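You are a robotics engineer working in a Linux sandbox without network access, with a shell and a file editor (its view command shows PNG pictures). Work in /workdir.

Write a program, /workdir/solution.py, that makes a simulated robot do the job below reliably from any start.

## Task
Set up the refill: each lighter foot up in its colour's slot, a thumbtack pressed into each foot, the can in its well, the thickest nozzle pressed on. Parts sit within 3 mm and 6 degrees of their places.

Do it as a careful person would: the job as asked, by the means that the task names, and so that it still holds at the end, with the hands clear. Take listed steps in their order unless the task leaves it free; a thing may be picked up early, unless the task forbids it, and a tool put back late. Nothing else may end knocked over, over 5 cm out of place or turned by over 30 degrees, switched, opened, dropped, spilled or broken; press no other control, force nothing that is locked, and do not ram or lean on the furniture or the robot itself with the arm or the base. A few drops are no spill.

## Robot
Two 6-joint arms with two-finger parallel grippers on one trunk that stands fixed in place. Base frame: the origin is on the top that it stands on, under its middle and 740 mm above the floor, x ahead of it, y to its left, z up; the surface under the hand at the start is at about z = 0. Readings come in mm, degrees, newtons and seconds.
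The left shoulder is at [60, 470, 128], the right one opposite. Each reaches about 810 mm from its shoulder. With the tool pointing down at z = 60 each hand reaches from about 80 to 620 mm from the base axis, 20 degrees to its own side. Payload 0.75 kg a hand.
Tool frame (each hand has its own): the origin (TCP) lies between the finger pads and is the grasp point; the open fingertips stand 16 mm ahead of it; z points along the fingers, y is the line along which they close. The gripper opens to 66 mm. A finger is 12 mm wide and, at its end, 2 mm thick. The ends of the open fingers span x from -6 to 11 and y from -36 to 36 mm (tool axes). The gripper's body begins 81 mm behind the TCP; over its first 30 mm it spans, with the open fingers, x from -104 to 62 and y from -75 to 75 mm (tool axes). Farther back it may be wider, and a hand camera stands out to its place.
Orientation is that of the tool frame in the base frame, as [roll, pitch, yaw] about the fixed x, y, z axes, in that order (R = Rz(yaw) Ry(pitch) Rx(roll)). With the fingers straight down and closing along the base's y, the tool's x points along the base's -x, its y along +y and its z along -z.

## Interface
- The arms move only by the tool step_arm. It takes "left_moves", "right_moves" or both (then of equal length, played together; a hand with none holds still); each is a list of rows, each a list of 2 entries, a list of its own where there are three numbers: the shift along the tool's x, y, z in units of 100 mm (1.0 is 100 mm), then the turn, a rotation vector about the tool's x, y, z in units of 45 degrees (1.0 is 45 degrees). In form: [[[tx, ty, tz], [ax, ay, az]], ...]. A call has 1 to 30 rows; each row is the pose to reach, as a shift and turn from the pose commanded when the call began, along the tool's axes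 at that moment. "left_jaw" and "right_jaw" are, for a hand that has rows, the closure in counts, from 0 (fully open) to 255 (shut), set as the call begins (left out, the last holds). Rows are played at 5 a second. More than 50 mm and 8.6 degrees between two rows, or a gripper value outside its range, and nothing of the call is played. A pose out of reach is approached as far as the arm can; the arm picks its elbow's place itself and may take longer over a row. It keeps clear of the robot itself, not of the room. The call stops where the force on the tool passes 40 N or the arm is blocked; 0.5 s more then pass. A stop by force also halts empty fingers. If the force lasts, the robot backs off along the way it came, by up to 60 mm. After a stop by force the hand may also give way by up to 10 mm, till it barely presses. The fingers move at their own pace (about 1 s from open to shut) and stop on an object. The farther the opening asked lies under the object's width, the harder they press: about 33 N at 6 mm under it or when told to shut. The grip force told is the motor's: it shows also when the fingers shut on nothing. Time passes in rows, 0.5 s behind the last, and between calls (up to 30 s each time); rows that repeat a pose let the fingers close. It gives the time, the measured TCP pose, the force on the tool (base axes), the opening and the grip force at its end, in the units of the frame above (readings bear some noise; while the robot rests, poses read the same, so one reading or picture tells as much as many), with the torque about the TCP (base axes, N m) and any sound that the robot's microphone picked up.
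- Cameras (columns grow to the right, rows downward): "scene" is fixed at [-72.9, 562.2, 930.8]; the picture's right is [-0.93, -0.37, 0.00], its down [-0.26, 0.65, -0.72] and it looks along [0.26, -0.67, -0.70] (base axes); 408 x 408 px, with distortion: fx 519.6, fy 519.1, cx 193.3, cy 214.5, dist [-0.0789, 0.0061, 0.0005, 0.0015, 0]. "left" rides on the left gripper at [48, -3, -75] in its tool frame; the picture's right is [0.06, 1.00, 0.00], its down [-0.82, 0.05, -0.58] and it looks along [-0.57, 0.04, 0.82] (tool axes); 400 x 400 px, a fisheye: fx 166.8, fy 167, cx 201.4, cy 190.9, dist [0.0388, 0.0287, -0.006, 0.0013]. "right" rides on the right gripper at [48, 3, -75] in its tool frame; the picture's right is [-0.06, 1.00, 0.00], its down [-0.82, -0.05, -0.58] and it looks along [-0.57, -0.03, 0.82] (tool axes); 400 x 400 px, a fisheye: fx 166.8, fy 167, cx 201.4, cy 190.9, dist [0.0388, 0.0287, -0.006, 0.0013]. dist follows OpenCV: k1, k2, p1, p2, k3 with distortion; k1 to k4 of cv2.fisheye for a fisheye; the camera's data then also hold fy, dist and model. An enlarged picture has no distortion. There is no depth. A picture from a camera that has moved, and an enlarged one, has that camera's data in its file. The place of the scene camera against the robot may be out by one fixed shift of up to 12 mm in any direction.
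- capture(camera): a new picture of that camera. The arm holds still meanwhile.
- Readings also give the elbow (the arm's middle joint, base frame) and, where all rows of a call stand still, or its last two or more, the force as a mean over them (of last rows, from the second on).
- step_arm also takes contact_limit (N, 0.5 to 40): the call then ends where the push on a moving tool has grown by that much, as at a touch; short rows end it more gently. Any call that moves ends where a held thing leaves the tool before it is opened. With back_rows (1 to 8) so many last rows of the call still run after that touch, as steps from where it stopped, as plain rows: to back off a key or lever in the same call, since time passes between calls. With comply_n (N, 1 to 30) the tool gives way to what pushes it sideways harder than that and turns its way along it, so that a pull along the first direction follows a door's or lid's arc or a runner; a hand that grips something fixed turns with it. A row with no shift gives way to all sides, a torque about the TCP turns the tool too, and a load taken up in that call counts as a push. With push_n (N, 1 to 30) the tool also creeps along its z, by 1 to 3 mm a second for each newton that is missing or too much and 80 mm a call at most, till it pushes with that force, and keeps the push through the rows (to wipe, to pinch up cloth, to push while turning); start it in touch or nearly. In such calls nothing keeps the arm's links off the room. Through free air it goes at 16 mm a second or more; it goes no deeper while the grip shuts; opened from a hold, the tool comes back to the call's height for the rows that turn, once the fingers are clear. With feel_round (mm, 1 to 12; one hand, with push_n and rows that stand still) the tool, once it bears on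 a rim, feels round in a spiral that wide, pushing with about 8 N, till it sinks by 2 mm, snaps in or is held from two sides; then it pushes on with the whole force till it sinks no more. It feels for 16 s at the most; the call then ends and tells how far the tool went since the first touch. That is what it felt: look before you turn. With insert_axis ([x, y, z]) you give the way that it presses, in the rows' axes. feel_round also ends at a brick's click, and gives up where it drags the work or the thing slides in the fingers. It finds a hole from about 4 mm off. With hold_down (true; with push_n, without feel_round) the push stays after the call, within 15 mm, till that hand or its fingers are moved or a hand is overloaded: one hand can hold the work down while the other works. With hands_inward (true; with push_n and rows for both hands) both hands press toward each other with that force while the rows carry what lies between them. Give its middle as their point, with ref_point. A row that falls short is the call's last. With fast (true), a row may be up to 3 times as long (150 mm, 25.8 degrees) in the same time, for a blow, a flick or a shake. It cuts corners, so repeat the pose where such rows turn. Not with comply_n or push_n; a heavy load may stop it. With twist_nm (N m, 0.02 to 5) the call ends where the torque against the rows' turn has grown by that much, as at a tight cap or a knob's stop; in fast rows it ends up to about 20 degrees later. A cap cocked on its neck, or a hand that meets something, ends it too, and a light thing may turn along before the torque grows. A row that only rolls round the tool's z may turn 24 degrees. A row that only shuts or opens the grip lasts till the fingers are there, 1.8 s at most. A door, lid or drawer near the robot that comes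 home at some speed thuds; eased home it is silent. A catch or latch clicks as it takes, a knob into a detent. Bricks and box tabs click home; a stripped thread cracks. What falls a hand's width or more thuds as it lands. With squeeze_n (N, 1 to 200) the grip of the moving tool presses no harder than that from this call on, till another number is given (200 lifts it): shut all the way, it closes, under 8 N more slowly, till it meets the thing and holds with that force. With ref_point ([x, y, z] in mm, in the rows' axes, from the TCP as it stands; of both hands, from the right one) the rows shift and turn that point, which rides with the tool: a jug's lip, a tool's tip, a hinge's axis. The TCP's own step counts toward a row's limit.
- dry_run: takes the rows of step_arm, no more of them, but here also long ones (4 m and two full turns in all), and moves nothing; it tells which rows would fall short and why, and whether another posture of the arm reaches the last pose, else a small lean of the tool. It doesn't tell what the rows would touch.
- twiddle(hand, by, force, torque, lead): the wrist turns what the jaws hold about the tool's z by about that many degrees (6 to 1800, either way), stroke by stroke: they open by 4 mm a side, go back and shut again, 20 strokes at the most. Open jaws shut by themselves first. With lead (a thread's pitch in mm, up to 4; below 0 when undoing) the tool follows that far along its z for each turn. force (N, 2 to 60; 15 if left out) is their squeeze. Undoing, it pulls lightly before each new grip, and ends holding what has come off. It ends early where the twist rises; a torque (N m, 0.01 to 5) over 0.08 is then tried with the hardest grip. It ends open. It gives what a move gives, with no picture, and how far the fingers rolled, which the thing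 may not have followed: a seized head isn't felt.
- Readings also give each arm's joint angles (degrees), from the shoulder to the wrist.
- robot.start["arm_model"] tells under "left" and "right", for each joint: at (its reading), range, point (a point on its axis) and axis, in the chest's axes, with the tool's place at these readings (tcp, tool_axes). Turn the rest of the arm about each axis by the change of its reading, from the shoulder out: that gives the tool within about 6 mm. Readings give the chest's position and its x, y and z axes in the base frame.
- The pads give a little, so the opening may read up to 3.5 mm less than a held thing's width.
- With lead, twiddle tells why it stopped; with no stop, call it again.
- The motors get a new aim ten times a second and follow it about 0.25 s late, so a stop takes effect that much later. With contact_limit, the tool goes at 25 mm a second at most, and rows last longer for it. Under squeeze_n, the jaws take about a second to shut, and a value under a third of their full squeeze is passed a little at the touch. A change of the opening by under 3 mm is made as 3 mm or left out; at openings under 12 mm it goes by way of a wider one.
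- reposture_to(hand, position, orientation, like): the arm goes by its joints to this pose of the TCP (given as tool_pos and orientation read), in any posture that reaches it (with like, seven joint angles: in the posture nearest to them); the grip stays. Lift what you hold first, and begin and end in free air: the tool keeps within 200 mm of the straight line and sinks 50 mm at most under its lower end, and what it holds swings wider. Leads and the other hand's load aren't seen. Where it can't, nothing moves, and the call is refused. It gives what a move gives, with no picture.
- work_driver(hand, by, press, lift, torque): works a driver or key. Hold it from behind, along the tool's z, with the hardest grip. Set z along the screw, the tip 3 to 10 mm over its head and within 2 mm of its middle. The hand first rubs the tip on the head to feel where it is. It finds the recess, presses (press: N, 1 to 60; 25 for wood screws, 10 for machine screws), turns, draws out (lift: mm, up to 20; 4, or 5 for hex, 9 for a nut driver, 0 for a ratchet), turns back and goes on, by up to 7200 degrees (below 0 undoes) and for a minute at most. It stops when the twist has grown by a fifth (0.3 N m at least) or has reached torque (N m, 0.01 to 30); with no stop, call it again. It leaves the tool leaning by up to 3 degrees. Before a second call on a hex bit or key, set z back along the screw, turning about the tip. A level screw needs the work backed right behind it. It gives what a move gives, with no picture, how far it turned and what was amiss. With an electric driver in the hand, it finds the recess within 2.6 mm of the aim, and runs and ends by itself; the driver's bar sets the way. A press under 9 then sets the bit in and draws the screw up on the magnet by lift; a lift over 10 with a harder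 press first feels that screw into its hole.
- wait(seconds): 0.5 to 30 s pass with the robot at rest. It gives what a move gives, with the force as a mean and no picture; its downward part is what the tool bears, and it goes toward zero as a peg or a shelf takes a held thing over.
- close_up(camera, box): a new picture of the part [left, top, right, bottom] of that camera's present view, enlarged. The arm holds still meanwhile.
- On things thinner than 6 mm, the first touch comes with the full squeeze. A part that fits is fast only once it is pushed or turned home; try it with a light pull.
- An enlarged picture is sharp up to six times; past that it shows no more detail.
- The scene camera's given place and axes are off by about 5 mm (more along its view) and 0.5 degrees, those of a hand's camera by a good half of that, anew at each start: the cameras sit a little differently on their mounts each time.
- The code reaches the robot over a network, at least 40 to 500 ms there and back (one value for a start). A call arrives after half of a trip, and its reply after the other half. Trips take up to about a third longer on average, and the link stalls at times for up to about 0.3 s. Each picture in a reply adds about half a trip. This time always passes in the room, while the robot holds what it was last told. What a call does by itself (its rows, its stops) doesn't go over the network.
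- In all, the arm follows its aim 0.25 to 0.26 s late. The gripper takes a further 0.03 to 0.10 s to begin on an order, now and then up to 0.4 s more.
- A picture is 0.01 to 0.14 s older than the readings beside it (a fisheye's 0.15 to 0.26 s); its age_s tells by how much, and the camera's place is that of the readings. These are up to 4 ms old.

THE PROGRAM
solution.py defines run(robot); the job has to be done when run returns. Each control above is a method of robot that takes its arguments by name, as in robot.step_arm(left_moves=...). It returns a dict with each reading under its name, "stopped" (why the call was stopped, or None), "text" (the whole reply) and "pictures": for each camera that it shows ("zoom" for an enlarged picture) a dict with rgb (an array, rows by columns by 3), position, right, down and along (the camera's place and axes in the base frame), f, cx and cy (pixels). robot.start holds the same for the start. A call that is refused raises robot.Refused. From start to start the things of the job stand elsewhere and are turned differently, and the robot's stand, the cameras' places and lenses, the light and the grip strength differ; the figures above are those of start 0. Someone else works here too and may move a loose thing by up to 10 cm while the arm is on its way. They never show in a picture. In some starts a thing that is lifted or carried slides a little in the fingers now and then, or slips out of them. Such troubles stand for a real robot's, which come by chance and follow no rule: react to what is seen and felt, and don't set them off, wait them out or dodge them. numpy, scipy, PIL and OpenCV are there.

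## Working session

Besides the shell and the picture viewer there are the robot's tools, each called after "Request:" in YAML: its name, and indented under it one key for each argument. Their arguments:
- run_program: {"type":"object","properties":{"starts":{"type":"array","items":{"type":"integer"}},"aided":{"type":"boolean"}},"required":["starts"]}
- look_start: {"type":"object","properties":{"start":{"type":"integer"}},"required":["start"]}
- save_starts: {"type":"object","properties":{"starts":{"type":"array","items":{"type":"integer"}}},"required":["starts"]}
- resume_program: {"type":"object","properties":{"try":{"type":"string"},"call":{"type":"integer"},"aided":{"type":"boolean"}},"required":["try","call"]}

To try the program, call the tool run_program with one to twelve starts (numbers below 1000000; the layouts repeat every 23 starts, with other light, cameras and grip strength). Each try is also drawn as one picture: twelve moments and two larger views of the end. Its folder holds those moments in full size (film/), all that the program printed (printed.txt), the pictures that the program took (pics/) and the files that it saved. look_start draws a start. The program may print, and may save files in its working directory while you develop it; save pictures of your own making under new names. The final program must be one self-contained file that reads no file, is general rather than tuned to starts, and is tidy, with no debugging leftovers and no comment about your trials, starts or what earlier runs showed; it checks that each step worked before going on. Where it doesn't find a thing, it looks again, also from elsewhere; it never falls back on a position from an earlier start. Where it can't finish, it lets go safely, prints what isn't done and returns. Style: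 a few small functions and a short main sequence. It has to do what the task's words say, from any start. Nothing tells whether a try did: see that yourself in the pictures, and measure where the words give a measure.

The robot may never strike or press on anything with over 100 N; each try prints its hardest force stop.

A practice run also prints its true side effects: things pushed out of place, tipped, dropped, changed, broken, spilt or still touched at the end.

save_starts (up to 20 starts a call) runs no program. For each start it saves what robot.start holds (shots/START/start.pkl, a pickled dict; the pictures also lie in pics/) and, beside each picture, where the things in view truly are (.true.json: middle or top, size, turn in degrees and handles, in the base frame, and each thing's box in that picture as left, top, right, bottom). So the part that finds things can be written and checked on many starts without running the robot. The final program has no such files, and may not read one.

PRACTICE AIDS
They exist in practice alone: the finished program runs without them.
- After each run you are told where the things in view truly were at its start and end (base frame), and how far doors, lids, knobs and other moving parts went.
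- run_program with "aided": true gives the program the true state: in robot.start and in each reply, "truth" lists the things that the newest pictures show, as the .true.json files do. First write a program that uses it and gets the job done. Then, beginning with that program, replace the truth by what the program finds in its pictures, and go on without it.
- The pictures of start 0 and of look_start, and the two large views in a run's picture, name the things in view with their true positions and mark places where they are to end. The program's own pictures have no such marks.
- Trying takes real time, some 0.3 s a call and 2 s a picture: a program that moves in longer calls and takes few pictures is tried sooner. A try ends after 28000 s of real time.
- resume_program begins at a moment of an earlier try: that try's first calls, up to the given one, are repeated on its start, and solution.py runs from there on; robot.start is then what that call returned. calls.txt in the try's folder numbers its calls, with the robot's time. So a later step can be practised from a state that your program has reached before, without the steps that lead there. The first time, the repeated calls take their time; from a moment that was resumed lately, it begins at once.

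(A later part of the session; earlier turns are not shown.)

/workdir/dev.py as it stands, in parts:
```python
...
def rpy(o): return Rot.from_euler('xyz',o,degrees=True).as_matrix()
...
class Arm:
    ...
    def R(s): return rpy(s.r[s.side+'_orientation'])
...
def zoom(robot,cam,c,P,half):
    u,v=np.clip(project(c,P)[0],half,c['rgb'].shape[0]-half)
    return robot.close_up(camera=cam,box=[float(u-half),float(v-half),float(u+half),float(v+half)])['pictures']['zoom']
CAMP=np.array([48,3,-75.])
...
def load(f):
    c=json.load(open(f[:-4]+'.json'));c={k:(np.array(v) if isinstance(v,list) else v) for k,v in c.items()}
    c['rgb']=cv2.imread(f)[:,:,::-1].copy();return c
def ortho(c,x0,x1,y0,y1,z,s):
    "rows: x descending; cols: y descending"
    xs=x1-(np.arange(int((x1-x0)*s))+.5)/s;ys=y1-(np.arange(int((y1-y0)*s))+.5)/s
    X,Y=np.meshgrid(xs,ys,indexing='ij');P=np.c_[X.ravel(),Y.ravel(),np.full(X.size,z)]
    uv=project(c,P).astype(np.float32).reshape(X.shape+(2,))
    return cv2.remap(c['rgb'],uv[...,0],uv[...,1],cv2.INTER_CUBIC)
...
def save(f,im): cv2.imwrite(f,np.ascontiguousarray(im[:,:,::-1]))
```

View /workdir/tmp/a.png

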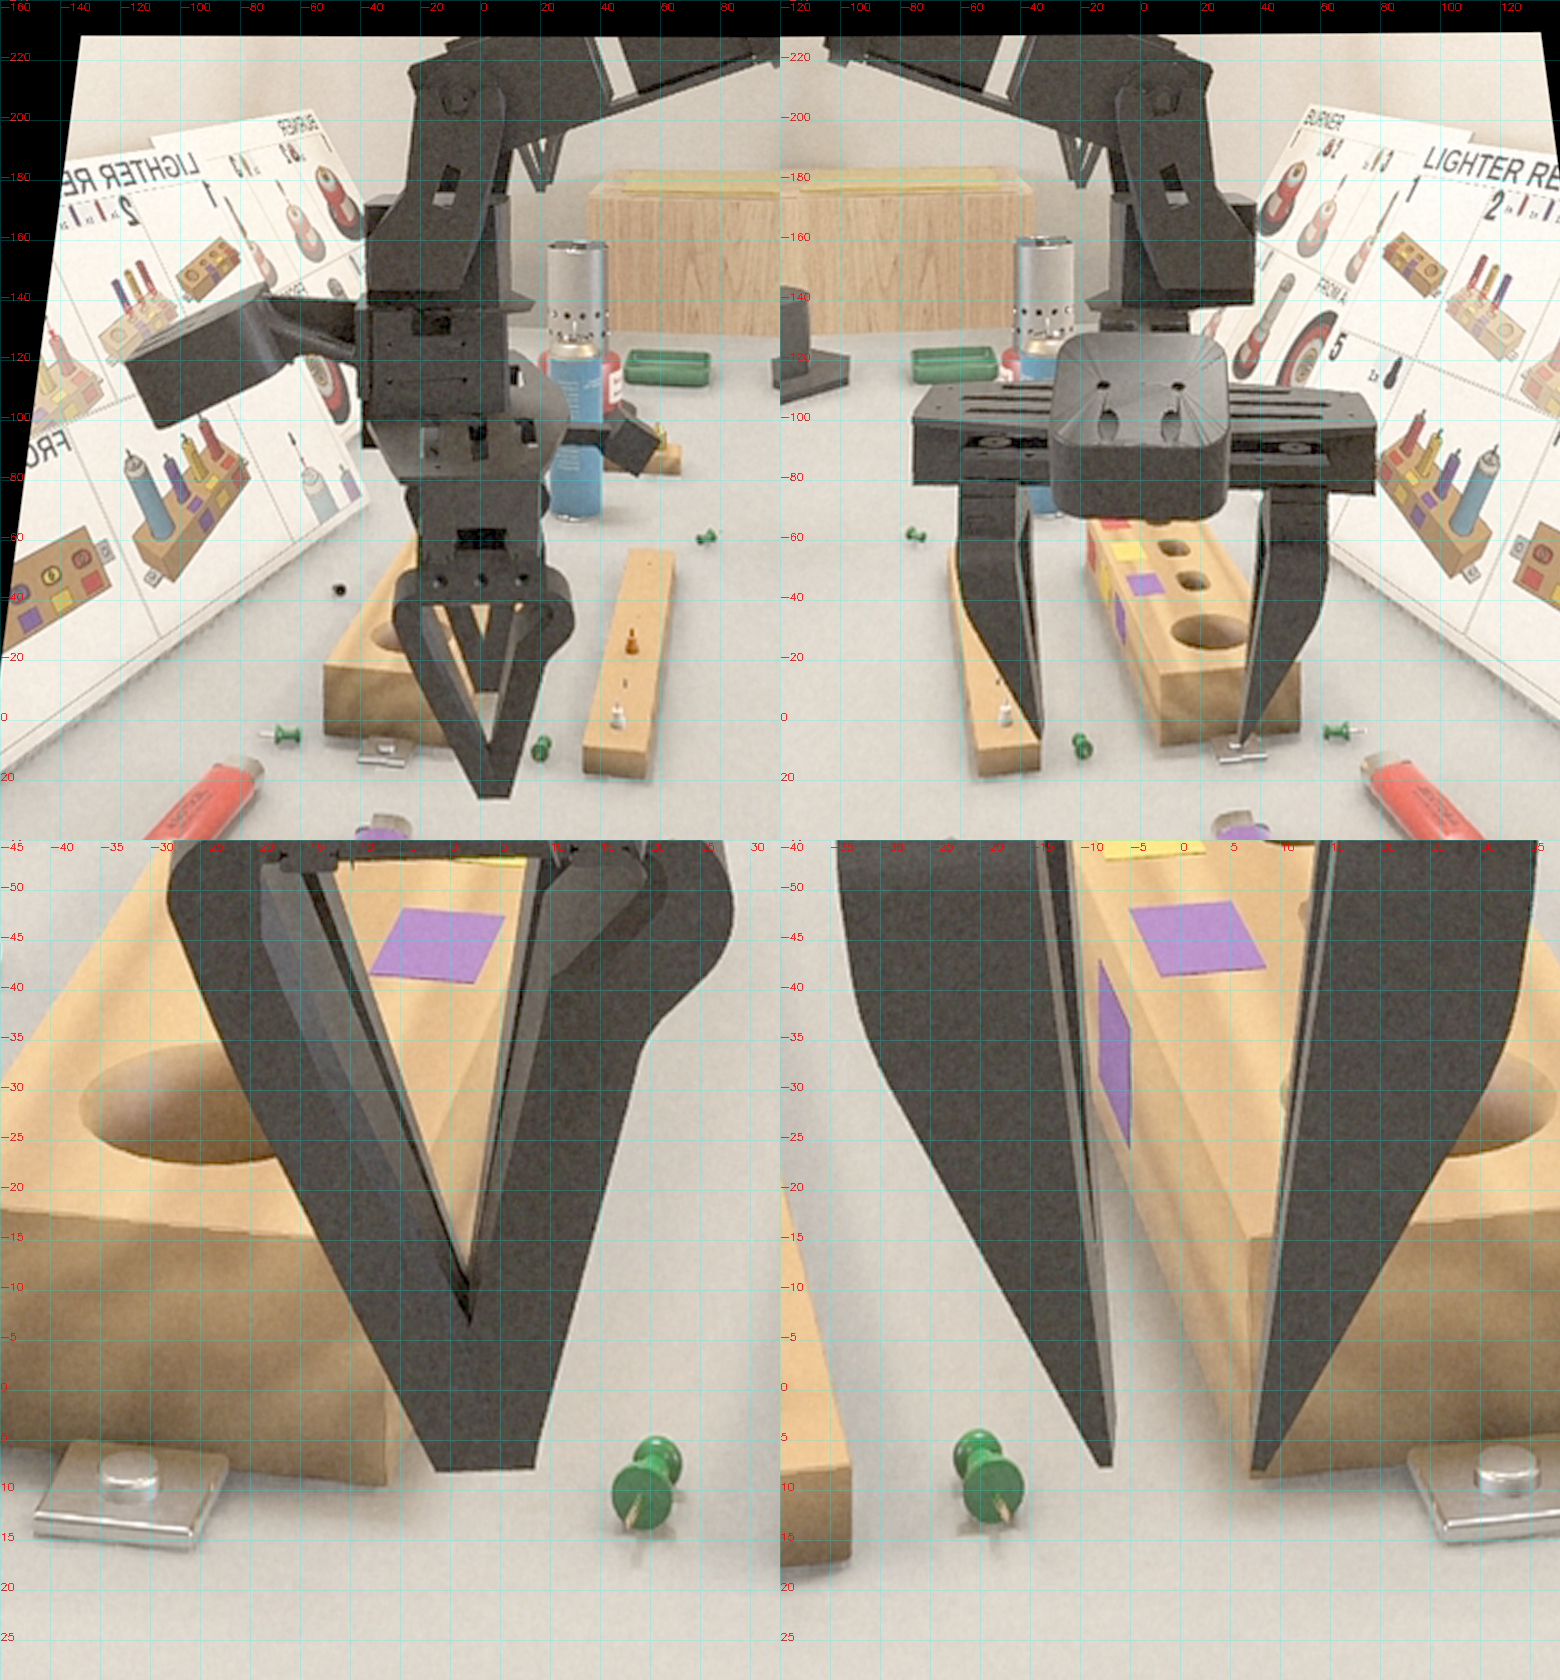

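```bash
cd /workdir; cat > an3.py <<'E'
from dev import *
ims=[];H=np.zeros((256,360))
for i in range(20):
    c=pickle.load(open(f'shots/{i}/start.pkl','rb'))['pictures']['right']
    im=ortho(c,80,480,-520,-20,0,.8).astype(np.float32)
    v=im.reshape(-1,3);s=1-v.min(1)/(v.max(1)+1);m=(s<.3)&(v.max(1)>60);w=np.median(v[m],0)
    print(i,w)
    o=np.clip(im/w*128,0,255);ims.append(np.hstack([im,o]).astype(np.uint8)[:,400:])
    h=cv2.cvtColor((o/255).astype(np.float32),cv2.COLOR_RGB2HSV);k=h[...,2]>.2
    np.add.at(H,((h[...,1][k]*255).astype(int),h[...,0][k].astype(int)%360),1)
a=np.vstack([np.hstack(ims[r*5:r*5+5]) for r in range(4)])
b=cv2.resize(np.clip(np.log1p(H)*45,0,255).astype(np.uint8),(1800,512),interpolation=0);b=np.dstack([b]*3)
for x in range(0,360,20): cv2.putText(b,str(x),(x*5,500),0,.5,(255,255,0));cv2.line(b,(x*5,0),(x*5,512),(80,80,0))
for y in range(10): cv2.putText(b,str(y/10),(1750,int(y*51.2)),0,.5,(255,255,0));cv2.line(b,(0,int(y*51.2)),(1800,int(y*51.2)),(80,80,0))
save('tmp/a.png',np.vstack([a,np.pad(b,((0,0),(0,200),(0,0)))]))
E
python3 an3.py
```

```text
0 [147. 139. 128.]
1 [168. 157. 143.]
2 [167. 155. 141.]
3 [156. 146. 134.]
4 [149. 132. 114.]
5 [154. 147. 133.]
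6 [173. 160. 143.]
7 [144. 130. 110.]
8 [149. 148. 140.]
9 [174. 164. 146.]
10 [145. 142. 132.]
11 [131. 129. 121.]
12 [188. 180. 170.]
13 [192. 189. 173.]
14 [137. 127. 106.]
15 [190. 179. 163.]
16 [140. 129. 116.]
17 [162. 143. 123.]
18 [166. 155. 129.]
19 [182. 172. 158.]
```

View /workdir/tmp/a.png

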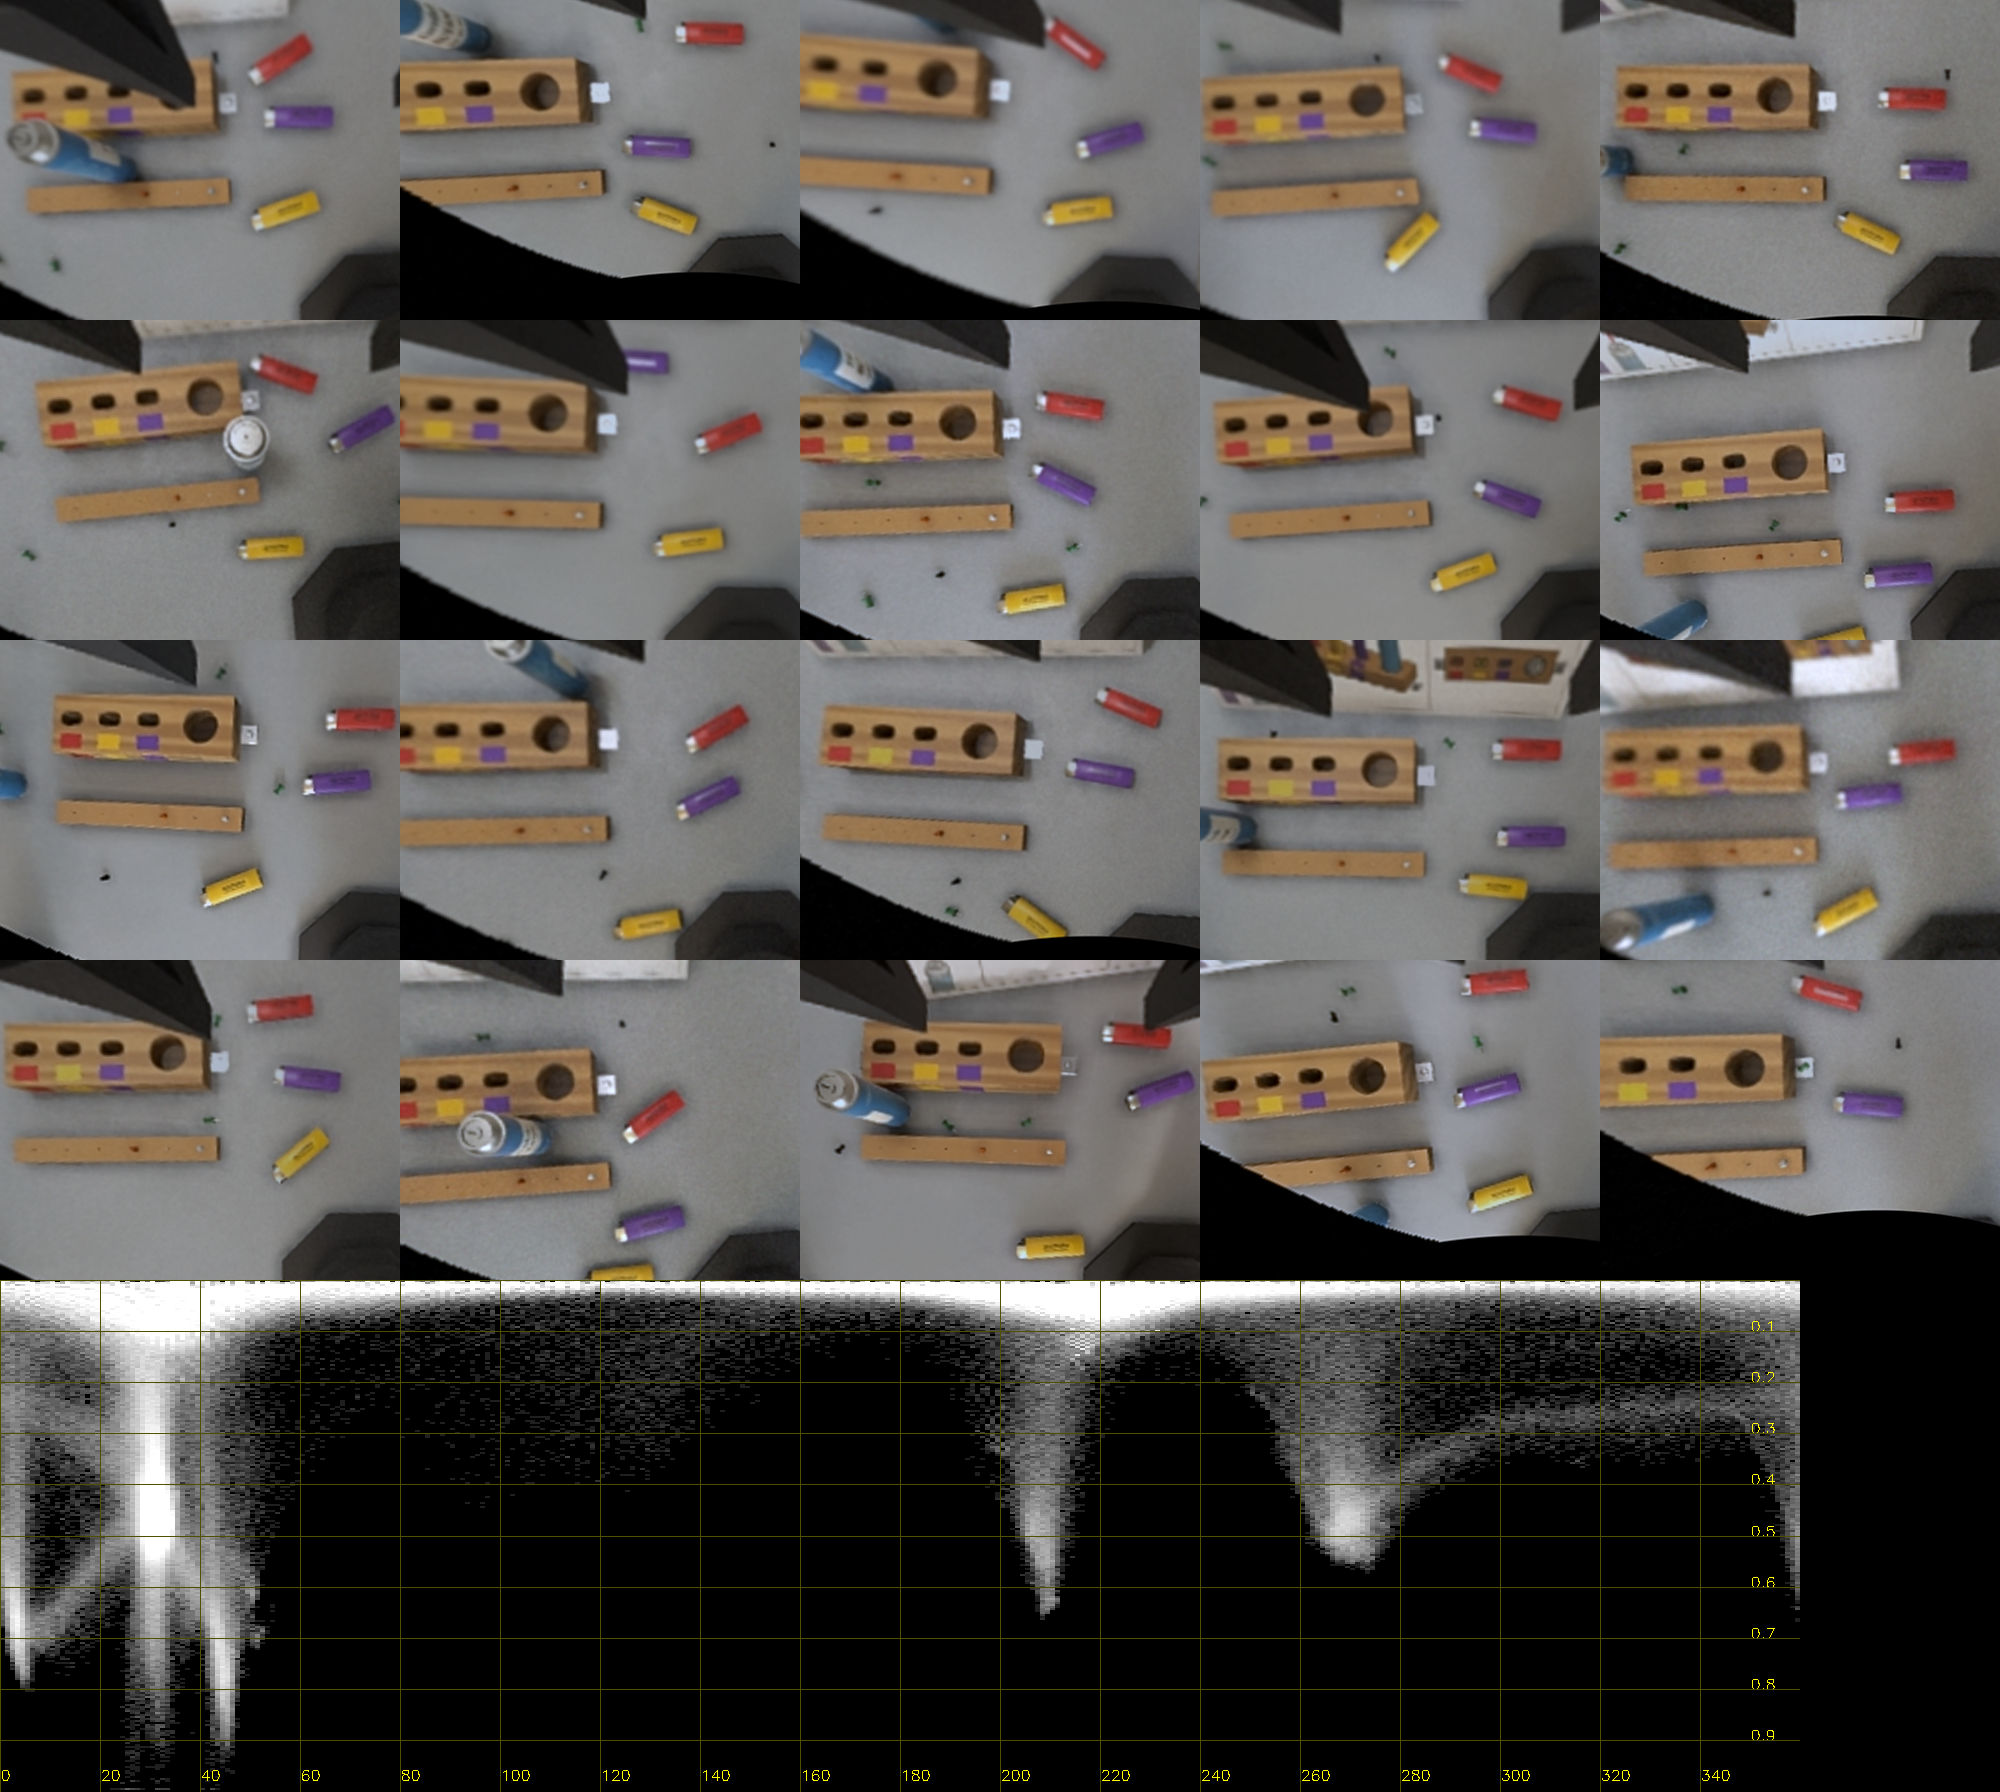

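```bash
cd /workdir; python3 -c "
from dev import *
for s in (8,15):
    st,log=pickle.load(open(f'runs/007_start{s}/log.pkl','rb'))
    A=np.vstack([np.c_[rpy(r['right_orientation']),np.eye(3)] for r,c,z in log]);y=np.concatenate([c['position']-r['right_tool_pos'] for r,c,z in log])
    th=np.linalg.lstsq(A,y,rcond=None)[0];print(th,(y-A@th).reshape(-1,3).std(0))
    print(np.array([Rot.from_matrix(rpy(r['right_orientation']).T@np.c_[c['right'],c['down'],c['along']]).as_rotvec(degrees=True) for r,c,z in log]).std(0))
for i in range(20):
    d=pickle.load(open(f'shots/{i}/start.pkl','rb'));o=[]
    for h in ('right','left'):
        c=d['pictures'][h];R=rpy(d[h+'_orientation']);o+=[R.T@(c['position']-d[h+'_tool_pos']),Rot.from_matrix(R.T@np.c_[c['right'],c['down'],c['along']]).as_rotvec(degrees=True)]
    print(i,*o,c['f'],c['cx'],c['cy'],c['dist'])
"

```

```text
[ 47.56   2.89 -75.21  -1.11  -0.95  -0.05] [0.14 0.13 0.24]
[0.05 0.06 0.02]
[ 47.56   2.82 -75.25  -1.25  -0.15  -0.11] [0.14 0.12 0.18]
[0.05 0.03 0.04]
0 [ 46.59   3.61 -75.14] [-26.8  -28.52  90.18] [ 48.45  -2.6  -75.13] [-28.08 -26.39  83.64] 166.8 201.4 190.9 [ 0.04  0.03 -0.01  0.  ]
1 [ 49.31   3.72 -74.9 ] [-26.87 -28.52  90.12] [ 47.28  -4.05 -74.97] [-28.13 -26.42  83.57] 166.8 201.4 190.9 [ 0.04  0.03 -0.01  0.  ]
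2 [ 47.59   1.81 -75.  ] [-26.93 -28.58  90.15] [ 46.76  -2.39 -75.16] [-28.15 -26.45  83.63] 166.8 201.4 190.9 [ 0.04  0.03 -0.01  0.  ]
3 [ 46.91   3.86 -75.06] [-26.93 -28.56  90.18] [ 48.22  -3.45 -74.81] [-28.16 -26.38  83.66] 166.8 201.4 190.9 [ 0.04  0.03 -0.01  0.  ]
4 [ 46.52   3.59 -75.26] [-26.86 -28.63  90.22] [ 48.46  -2.35 -75.03] [-28.07 -26.48  83.68] 166.8 201.4 190.9 [ 0.04  0.03 -0.01  0.  ]
5 [ 47.26   1.75 -75.5 ] [-26.87 -28.48  90.17] [ 47.29  -1.93 -75.16] [-28.13 -26.5   83.6 ] 166.8 201.4 190.9 [ 0.04  0.03 -0.01  0.  ]
6 [ 47.15   4.15 -75.2 ] [-26.79 -28.43  90.18] [ 48.15  -3.27 -75.04] [-28.   -26.35  83.59] 166.8 201.4 190.9 [ 0.04  0.03 -0.01  0.  ]
7 [ 46.32   2.82 -75.15] [-26.96 -28.55  90.27] [ 48.05  -2.13 -75.13] [-28.18 -26.44  83.66] 166.8 201.4 190.9 [ 0.04  0.03 -0.01  0.  ]
8 [ 48.62   1.99 -75.17] [-26.83 -28.5   90.22] [ 46.58  -3.02 -75.09] [-28.11 -26.46  83.61] 166.8 201.4 190.9 [ 0.04  0.03 -0.01  0.  ]
9 [ 46.96   1.16 -75.2 ] [-26.77 -28.46  90.24] [ 47.12  -1.77 -75.23] [-27.98 -26.39  83.63] 166.8 201.4 190.9 [ 0.04  0.03 -0.01  0.  ]
10 [ 46.09   2.71 -75.14] [-26.81 -28.62  90.21] [ 48.16  -1.9  -75.33] [-28.   -26.52  83.62] 166.8 201.4 190.9 [ 0.04  0.03 -0.01  0.  ]
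11 [ 48.72   2.95 -75.22] [-26.94 -28.47  90.24] [ 47.03  -3.49 -75.14] [-28.11 -26.36  83.7 ] 166.8 201.4 190.9 [ 0.04  0.03 -0.01  0.  ]
12 [ 48.12   1.64 -75.22] [-26.86 -28.6   90.24] [ 46.55  -2.43 -75.05] [-28.13 -26.44  83.64] 166.8 201.4 190.9 [ 0.04  0.03 -0.01  0.  ]
13 [ 48.05   4.66 -75.22] [-26.78 -28.54  90.26] [ 48.25  -3.77 -74.84] [-28.03 -26.42  83.68] 166.8 201.4 190.9 [ 0.04  0.03 -0.01  0.  ]
14 [ 48.29   4.14 -74.91] [-26.8  -28.57  90.14] [ 47.61  -3.9  -75.04] [-27.93 -26.45  83.56] 166.8 201.4 190.9 [ 0.04  0.03 -0.01  0.  ]
15 [ 48.86   2.21 -75.29] [-26.88 -28.4   90.18] [ 46.75  -3.67 -74.86] [-28.09 -26.39  83.61] 166.8 201.4 190.9 [ 0.04  0.03 -0.01  0.  ]
16 [ 49.01   3.68 -75.11] [-26.85 -28.57  90.27] [ 47.24  -3.63 -75.05] [-28.05 -26.49  83.69] 166.8 201.4 190.9 [ 0.04  0.03 -0.01  0.  ]
17 [ 49.28   3.63 -75.12] [-26.79 -28.42  90.22] [ 47.05  -4.17 -75.06] [-27.9  -26.27  83.56] 166.8 201.4 190.9 [ 0.04  0.03 -0.01  0.  ]
18 [ 48.44   1.72 -75.03] [-26.92 -28.53  90.29] [ 46.53  -2.91 -74.86] [-28.12 -26.38  83.65] 166.8 201.4 190.9 [ 0.04  0.03 -0.01  0.  ]
19 [ 46.15   3.38 -75.36] [-26.81 -28.57  90.14] [ 48.65  -2.4  -75.13] [-28.02 -26.52  83.61] 166.8 201.4 190.9 [ 0.04  0.03 -0.01  0.  ]
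```

```bash
cd /workdir && ls && cat dev.py && cat cal0.py && cat cal1.py && cat solution.py
```

```text
__pycache__
an1.py
an2.py
an3.py
cal0.py
cal1.py
dev.py
mont.py
pics
plot.py
runs
shots
solution.py
start0
tmp
import numpy as np, cv2
from scipy.spatial.transform import Rotation as Rot
np.set_printoptions(precision=2,suppress=True,linewidth=200)
def rpy(o): return Rot.from_euler('xyz',o,degrees=True).as_matrix()
def rv(v): return Rot.from_rotvec(np.array(v,float),degrees=True).as_matrix()
DOWN=np.diag([-1.,1,-1])
def ori(yaw=0,pitch=0,roll=0):
    "pitch>0: fingers point forward along heading yaw"
    return rv([0,0,yaw])@rv([0,-pitch,0])@DOWN@rv([0,0,roll])
class Arm:
    def __init__(s,robot,side):
        s.robot=robot;s.side=side;s.r=robot.start
    @property
    def p(s): return np.array(s.r[s.side+'_tool_pos'])
    @property
    def R(s): return rpy(s.r[s.side+'_orientation'])
    @property
    def F(s): return np.array(s.r[s.side+'_contact_force'])
    def step(s,rows,jaw=None,**k):
        k[s.side+'_moves']=rows
        if jaw is not None:k[s.side+'_jaw']=int(jaw)
        s.r=s.robot.step_arm(**k)
        if s.r['stopped']: print('STOP',s.r['stopped'])
        return s.r
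    def rel(s,d,w=(0,0,0),mm=40,deg=8,hold=1,**k):
        d=s.R.T@np.array(d,float);w=s.R.T@np.array(w,float)
        n=int(max(1,np.ceil(np.linalg.norm(d)/mm),np.ceil(np.linalg.norm(w)/deg)))
        rows=[[list(d*(i+1)/n/100),list(w*(i+1)/n/45)] for i in range(n)]
        return s.step(rows+rows[-1:]*hold,**k)
    def go(s,p,R=None,**k):
        R=s.R if R is None else R
        return s.rel(np.array(p)-s.p,Rot.from_matrix(R@s.R.T).as_rotvec(degrees=True),**k)
    def show(s,tag=''):
        r=s.r;n=s.side
        print(tag,'t',r['time_s'],'p',r[n+'_tool_pos'],'o',r[n+'_orientation'],'F',r[n+'_contact_force'],'w',r[n+'_width'],r[n+'_gripper_force'],'q',r[n+'_joint angles'])
def project(c,P):
    d=np.atleast_2d(P)-c['position'];x,y,z=d@c['right'],d@c['down'],d@c['along']
    if c.get('model')=='fisheye':
        r=np.hypot(x,y);t=np.arctan2(r,z);k=c['dist'];td=t*(1+k[0]*t**2+k[1]*t**4+k[2]*t**6+k[3]*t**8)
        a,b=x/r*td,y/r*td
    else:
        a,b=x/z,y/z
        if 'dist' in c:
            k=c['dist'];r2=a*a+b*b;g=1+k[0]*r2+k[1]*r2**2
            a,b=a*g+2*k[2]*a*b+k[3]*(r2+2*a*a),b*g+k[2]*(r2+2*b*b)+2*k[3]*a*b
    return np.c_[c['cx']+c['f']*a,c['cy']+c.get('fy',c['f'])*b]
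def zoom(robot,cam,c,P,half):
    u,v=np.clip(project(c,P)[0],half,c['rgb'].shape[0]-half)
    return robot.close_up(camera=cam,box=[float(u-half),float(v-half),float(u+half),float(v+half)])['pictures']['zoom']
CAMP=np.array([48,3,-75.])
def look_pose(target,dist,yaw,pitch,roll=0,back=12):
    "tool pose whose camera sees target `back` degrees above the picture's middle"
    R=ori(yaw,pitch,roll);a=np.radians(34.8+back)
    d=R@np.array([-np.sin(a)*0+-np.sin(np.radians(34.8-back)),0,np.cos(np.radians(34.8-back))])
    return np.array(target)-d*dist-R@CAMP,R
import json,pickle,glob
def load(f):
    c=json.load(open(f[:-4]+'.json'));c={k:(np.array(v) if isinstance(v,list) else v) for k,v in c.items()}
    c['rgb']=cv2.imread(f)[:,:,::-1].copy();return c
def ortho(c,x0,x1,y0,y1,z,s):
    "rows: x descending; cols: y descending"
    xs=x1-(np.arange(int((x1-x0)*s))+.5)/s;ys=y1-(np.arange(int((y1-y0)*s))+.5)/s
    X,Y=np.meshgrid(xs,ys,indexing='ij');P=np.c_[X.ravel(),Y.ravel(),np.full(X.size,z)]
    uv=project(c,P).astype(np.float32).reshape(X.shape+(2,))
    return cv2.remap(c['rgb'],uv[...,0],uv[...,1],cv2.INTER_CUBIC)
def grid(im,x1,y1,s,step=10):
    im=im.copy();o=im.copy()
    for i in range(0,im.shape[0],int(step*s)): cv2.line(o,(0,i),(im.shape[1],i),(0,255,255),1);cv2.putText(im,str(int(x1-i/s)),(0,i),0,.35,(255,255,255),1)
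    for j in range(0,im.shape[1],int(step*s)): cv2.line(o,(j,0),(j,im.shape[0]),(0,255,255),1);cv2.putText(im,str(int(y1-j/s)),(j,10+10*(j//int(step*s)%2)),0,.35,(255,255,255),1)
    return cv2.addWeighted(im,.8,o,.2,0)
def save(f,im): cv2.imwrite(f,np.ascontiguousarray(im[:,:,::-1]))
from dev import *
from scipy.optimize import least_squares
from scipy.ndimage import map_coordinates, gaussian_filter1d
import sys
def rect(x0,x1,y0,y1,z,step,sides='xXyY',m=1.5):
    P=[];N=[]
    for s in sides:
        if s in 'xX':
            n=max(2,int((round(y1-y0,-1)-2*m)/step));t=np.linspace(y0+m,y1-m,n);P+=[[x0 if s=='x' else x1,y,z] for y in t];N+=[[-1 if s=='x' else 1,0,0]]*n
        else:
            n=max(2,int((round(x1-x0,-1)-2*m)/step));t=np.linspace(x0+m,x1-m,n);P+=[[x,y0 if s=='y' else y1,z] for x in t];N+=[[0,-1 if s=='y' else 1,0]]*n
    return np.array(P,float),np.array(N,float)
G0=dict(h=35,px=333.,pw=18.,pl=28.,rx0=319.,rx1=391.,ry0=-290.,ry1=-60.,py=-85.,sx0=230.,sx1=260.,sy0=-287.,sy1=-45.,sh=14.,ph=0.3)
def model(g):
    parts=[rect(g['px']-g['pw']/2,g['px']+g['pw']/2,g['py']-50*i-g['pl']/2,g['py']-50*i+g['pl']/2,g['h']+g['ph'],3) for i in range(3)]
    parts.append(rect(g['rx0'],g['rx1'],g['ry0'],g['ry1'],g['h'],5))
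    parts.append(rect(g['sx0'],g['sx1'],g['sy0'],g['sy1'],g['sh'],6))
    return np.vstack([p[0] for p in parts]),np.vstack([p[1] for p in parts]),np.concatenate([np.full(len(p[0]),i) for i,p in enumerate(parts)])
def moved(c,x):
    R=Rot.from_rotvec(x[3:6],degrees=True).as_matrix();d=dict(c)
    d['position']=c['position']+x[:3]
    for k in ('right','down','along'): d[k]=R@c[k]
    return d
def fixaxes(c):
    M=np.c_[c['right'],c['down'],c['along']];U,_,V=np.linalg.svd(M);M=U@V
    c=dict(c);c['right'],c['down'],c['along']=M.T;return c
def edges(c,P,N,w):
    im=c['rgb'].astype(float);uv=project(c,P);T=np.cross(N,[0,0,1]);t=project(c,P+T*.1)-uv;n=np.c_[t[:,1],-t[:,0]];n/=np.linalg.norm(n,axis=1)[:,None]
    s=np.arange(-w-2,w+2.01,.5);Q=uv[:,None]+n[:,None]*s[None,:,None]
    pr=np.stack([map_coordinates(im[...,k],[Q[...,1],Q[...,0]],order=1,mode='nearest') for k in range(3)],-1)
    g=np.linalg.norm(gaussian_filter1d(pr,1.5,axis=1,order=1),axis=2)
    i=np.argmax((g*np.exp(-(s/w)**2*.5))[:,4:-4],1)+4;r=np.arange(len(P))
    a,b,cc=g[r,i-1],g[r,i],g[r,i+1];off=s[i]+.25*np.clip((a-cc)/(a-2*b+cc-1e-9),-1,1)
    ok=(b>2)&(Q.min((1,2))>1)&(Q.max((1,2))<im.shape[0]-2)&((P-c['position'])@c['along']>20)
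    return uv+n*off[:,None],n,ok
def hsvmask(im,name):
    h=cv2.cvtColor(im,cv2.COLOR_RGB2HSV).astype(int);H,S,V=h[...,0],h[...,1],h[...,2]
    return {'r':((H<6)|(H>172))&(S>120),'y':(H>18)&(H<32)&(S>175),'p':(H>120)&(H<155)&(S>70)}[name]
def init(c):
    im=ortho(c,290,420,-260,-20,35,2);P=[];U=[]
    for i,nm in enumerate('ryp'):
        m=cv2.morphologyEx(hsvmask(im,nm).astype(np.uint8),cv2.MORPH_OPEN,np.ones((7,7)))
        n,l,st,ce=cv2.connectedComponentsWithStats(m)
        k=[j for j in range(1,n) if st[j,4]>1100];k=min(k,key=lambda j:ce[j,1])
        U.append([420-ce[k,1]/2,-20-ce[k,0]/2,35]);P.append([G0['px'],G0['py']-50*i,35])
    uv=project(c,np.array(U))
    return least_squares(lambda x:np.r_[(project(moved(c,x),P)-uv).ravel(),x[:3]/8,x[3:]/3],np.zeros(6)).x
def fit(cs,x,g,ws=(10,6,4,3,2)):
    P,N,I=model(g)
    for w in ws:
        E=[edges(moved(c,x),P,N,w if 'model' not in c else max(1.5,w/2)) for c in cs]
        f=lambda x:np.concatenate([((project(moved(c,x),P)-e)*n).sum(1)[ok] for c,(e,n,ok) in zip(cs,E)])
        x=least_squares(f,x,loss='cauchy',f_scale=w/6).x
    return x,E,np.median(np.abs(f(x)))
if __name__=='__main__':
    D=[]
    for s in (8,15):
        st,log=pickle.load(open(f'runs/007_start{s}/log.pkl','rb'))
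        for r,c,z in log:
            c,z=fixaxes(c),fixaxes(z)
            for k in ('position','right','down','along'): z[k]=c[k]
            try: x=init(c)
            except Exception as e: print('fail',e);continue
            x,E,res=fit([c,z],x,G0);print(s,x,round(res,2));D.append([s,r,[c,z],x])
    g=dict(G0);keys=[k for k in g if k not in('h','px','py','ph')]
    for it in range(5):
        Es=[]
        for d in D:
            d[3],E,res=fit(d[2],d[3],g,(5,3,2) if it<2 else (2,));Es.append(E)
        # Schur-free: joint Gauss-Newton
        def f(v,d,E):
            gg=dict(g);gg.update(zip(keys,v[6:]));P,_,_=model(gg)
            return np.concatenate([((project(moved(c,v[:6]),P)-e)*n).sum(1)[ok] for c,(e,n,ok) in zip(d[2],E)])
        H=0;b=0;rs=[]
        for d,E in zip(D,Es):
            v=np.r_[d[3],[g[k] for k in keys]];r=f(v,d,E);J=np.array([(f(v+np.eye(len(v))[i]*1e-3,d,E)-r)/1e-3 for i in range(len(v))]).T
            w=1/np.sqrt(1+(r/.5)**2);J*=w[:,None];rs.append(np.median(abs(r)));r=r*w
            A,B=J[:,:6],J[:,6:];B=B-A@np.linalg.lstsq(A,B,rcond=None)[0];H=H+B.T@B;b=b+B.T@r
        for k,dv in zip(keys,np.linalg.solve(H,b)): g[k]-=dv
        print({k:round(float(v),2) for k,v in g.items()},np.mean(rs))
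    pickle.dump((D,g),open('tmp/cal0.pkl','wb'))
from cal0 import *
def chain(am,q):
    "joint points/axes (chest frame) at readings q"
    pts=np.array(am['point'],float);ax=np.array(am['axis'],float);tcp=np.array(am['tcp'],float);T=np.array(am['tool_axes'],float)
    for j in [0,1,3,4,5,6]:
        R=rv(ax[j]/np.linalg.norm(ax[j])*(q[j]-am['at'][j]));o=pts[j].copy()
        pts[j+1:]=(pts[j+1:]-o)@R.T+o;ax[j+1:]=ax[j+1:]@R.T;tcp=R@(tcp-o)+o;T=T@R.T
    k=[0,1,3,4,5,6]
    return pts[k]+[0,0,128],ax[k],tcp+[0,0,128],T
if __name__=='__main__':
  D,g=pickle.load(open('tmp/cal0.pkl','rb'))
  for s in (8,15):
    st,_=pickle.load(open(f'runs/007_start{s}/log.pkl','rb'));am=st['arm_model']['right']
    rows=[];ys=[]
    for _,r,cs,x in [d for d in D if d[0]==s]:
        pts,ax,tcp,T=chain(am,r['right_joint angles']);R=rpy(r['right_orientation']);cp=cs[0]['position']
        print(tcp-r['right_tool_pos'],R.T@(cp-r['right_tool_pos']),x,r['right_joint angles'])
        J=np.r_[np.cross(ax,cp-pts).T*np.pi/180,ax.T]
        grav=[np.cross((pts[4]+tcp)/2-pts[j],[0,0,-1])@ax[j]/300 for j in range(6)]
        A=np.c_[J,np.r_[R,np.zeros((3,3))],np.r_[np.zeros((3,3)),R],np.r_[np.eye(3),np.zeros((3,3))],np.r_[np.cross([0,0,1],cp-[355,-175,0])*np.pi/180,0,0,1],(J*grav)[:,1:5]]
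        rows.append(A);ys.append(x)
    W=np.array([1,1,1,3,3,3])/.5
    for name,sg in [('offs',[3]*6+[2]*3+[.3]*3+[10,10,2,2]+[1e-6]*4),('grav',[3]*6+[2]*3+[.3]*3+[10,10,2,2]+[2]*4)]:
        sg=np.array(sg)
        A=np.vstack([a*W[:,None] for a in rows]+[np.diag(1/sg)]);y=np.concatenate([y*W for y in ys]+[np.zeros(len(sg))])
        th=np.linalg.lstsq(A,y,rcond=None)[0];res=np.array([y-a@th for a,y in zip(rows,ys)])
        print(s,name,th,'\nsd',np.sqrt(np.diag(np.linalg.inv(A.T@A))),'\nrms',res.std(0))
    print(res)
import sys,os,time,pickle; sys.path.insert(0,'/workdir')
from dev import *
from cal1 import chain
def run(robot):
    a=Arm(robot,'right');am=robot.start['arm_model']['right']
    R=ori(0,45);rng=np.random.default_rng(0)
    a.go([340,-130,200],R);a.go([340,-130,100],R);a.show()
    a.r=robot.wait(seconds=10);a.show()
    pts,ax,tcp,T=chain(am,a.r['right_joint angles'])
    J=np.r_[np.cross(ax,tcp-pts).T*np.pi/180,ax.T];R=a.R
    print(J, np.linalg.solve(J,[0,0,-10,0,0,0]))
    def play(ds):
        a.step([[list(R.T@d[:3]/100),list(R.T@d[3:]/45)] for d in ds])
    U=np.array([0,0,1.,0,0,0]);cur=np.zeros(6)
    band=np.array([.25,.6,.35,.5,.5,.6])
    sg=np.sign(np.linalg.solve(J,-U));sg[0]=1
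    def trial(name,fn,n=10):
        nonlocal cur
        E=[];E2=[]
        for i in range(n):
            o=np.r_[rng.uniform(-1.5,1.5,2),0,0,0,0];d=o-cur;cur=o
            fn(d);E.append(a.p-o[:3])
            a.r=robot.wait(seconds=2);E2.append(a.p-o[:3])
        print(name,'mean',np.mean(E,0),'sd',np.std(E,0),'later',np.mean(E2,0)-np.mean(E,0),np.std(np.array(E2)-E,0))
    trial('plain',lambda d:play([d,d]))
    trial('stroke15 fast',lambda d:play([d+U*15]*3+[d+U*10,d+U*5,d,d]))
    trial('stroke15 slow',lambda d:play([d+U*15]*3+[d+U*k for k in np.arange(13.5,-.1,-1.5)]))
    V=-J@(sg*band*3)
    print(V)
    trial('jointstroke+',lambda d:play([d+V+U*5]*3+[d+(V+U*5)*k for k in (.8,.6,.4,.2,0,0)]))
    trial('jointstroke slow',lambda d:play([d+V+U*5]*3+[d+(V+U*5)*k for k in np.linspace(.9,0,10)]))
    trial('jointstroke step',lambda d:play([d+V+U*5]*3+[d,d]))
    trial('dither1',lambda d:play([d+J@(sg*band)*k*(-1)**i for i,k in enumerate(np.linspace(4,0,24))]))
    trial('dither2',lambda d:play([d+J@(sg*band)*k*(-1)**(i//2) for i,k in enumerate(np.linspace(2.5,0,30))]))
    trial('dither3',lambda d:play([d+J@(sg*band)*k*(-1)**i for i,k in enumerate(np.linspace(3,0,12))]))
```

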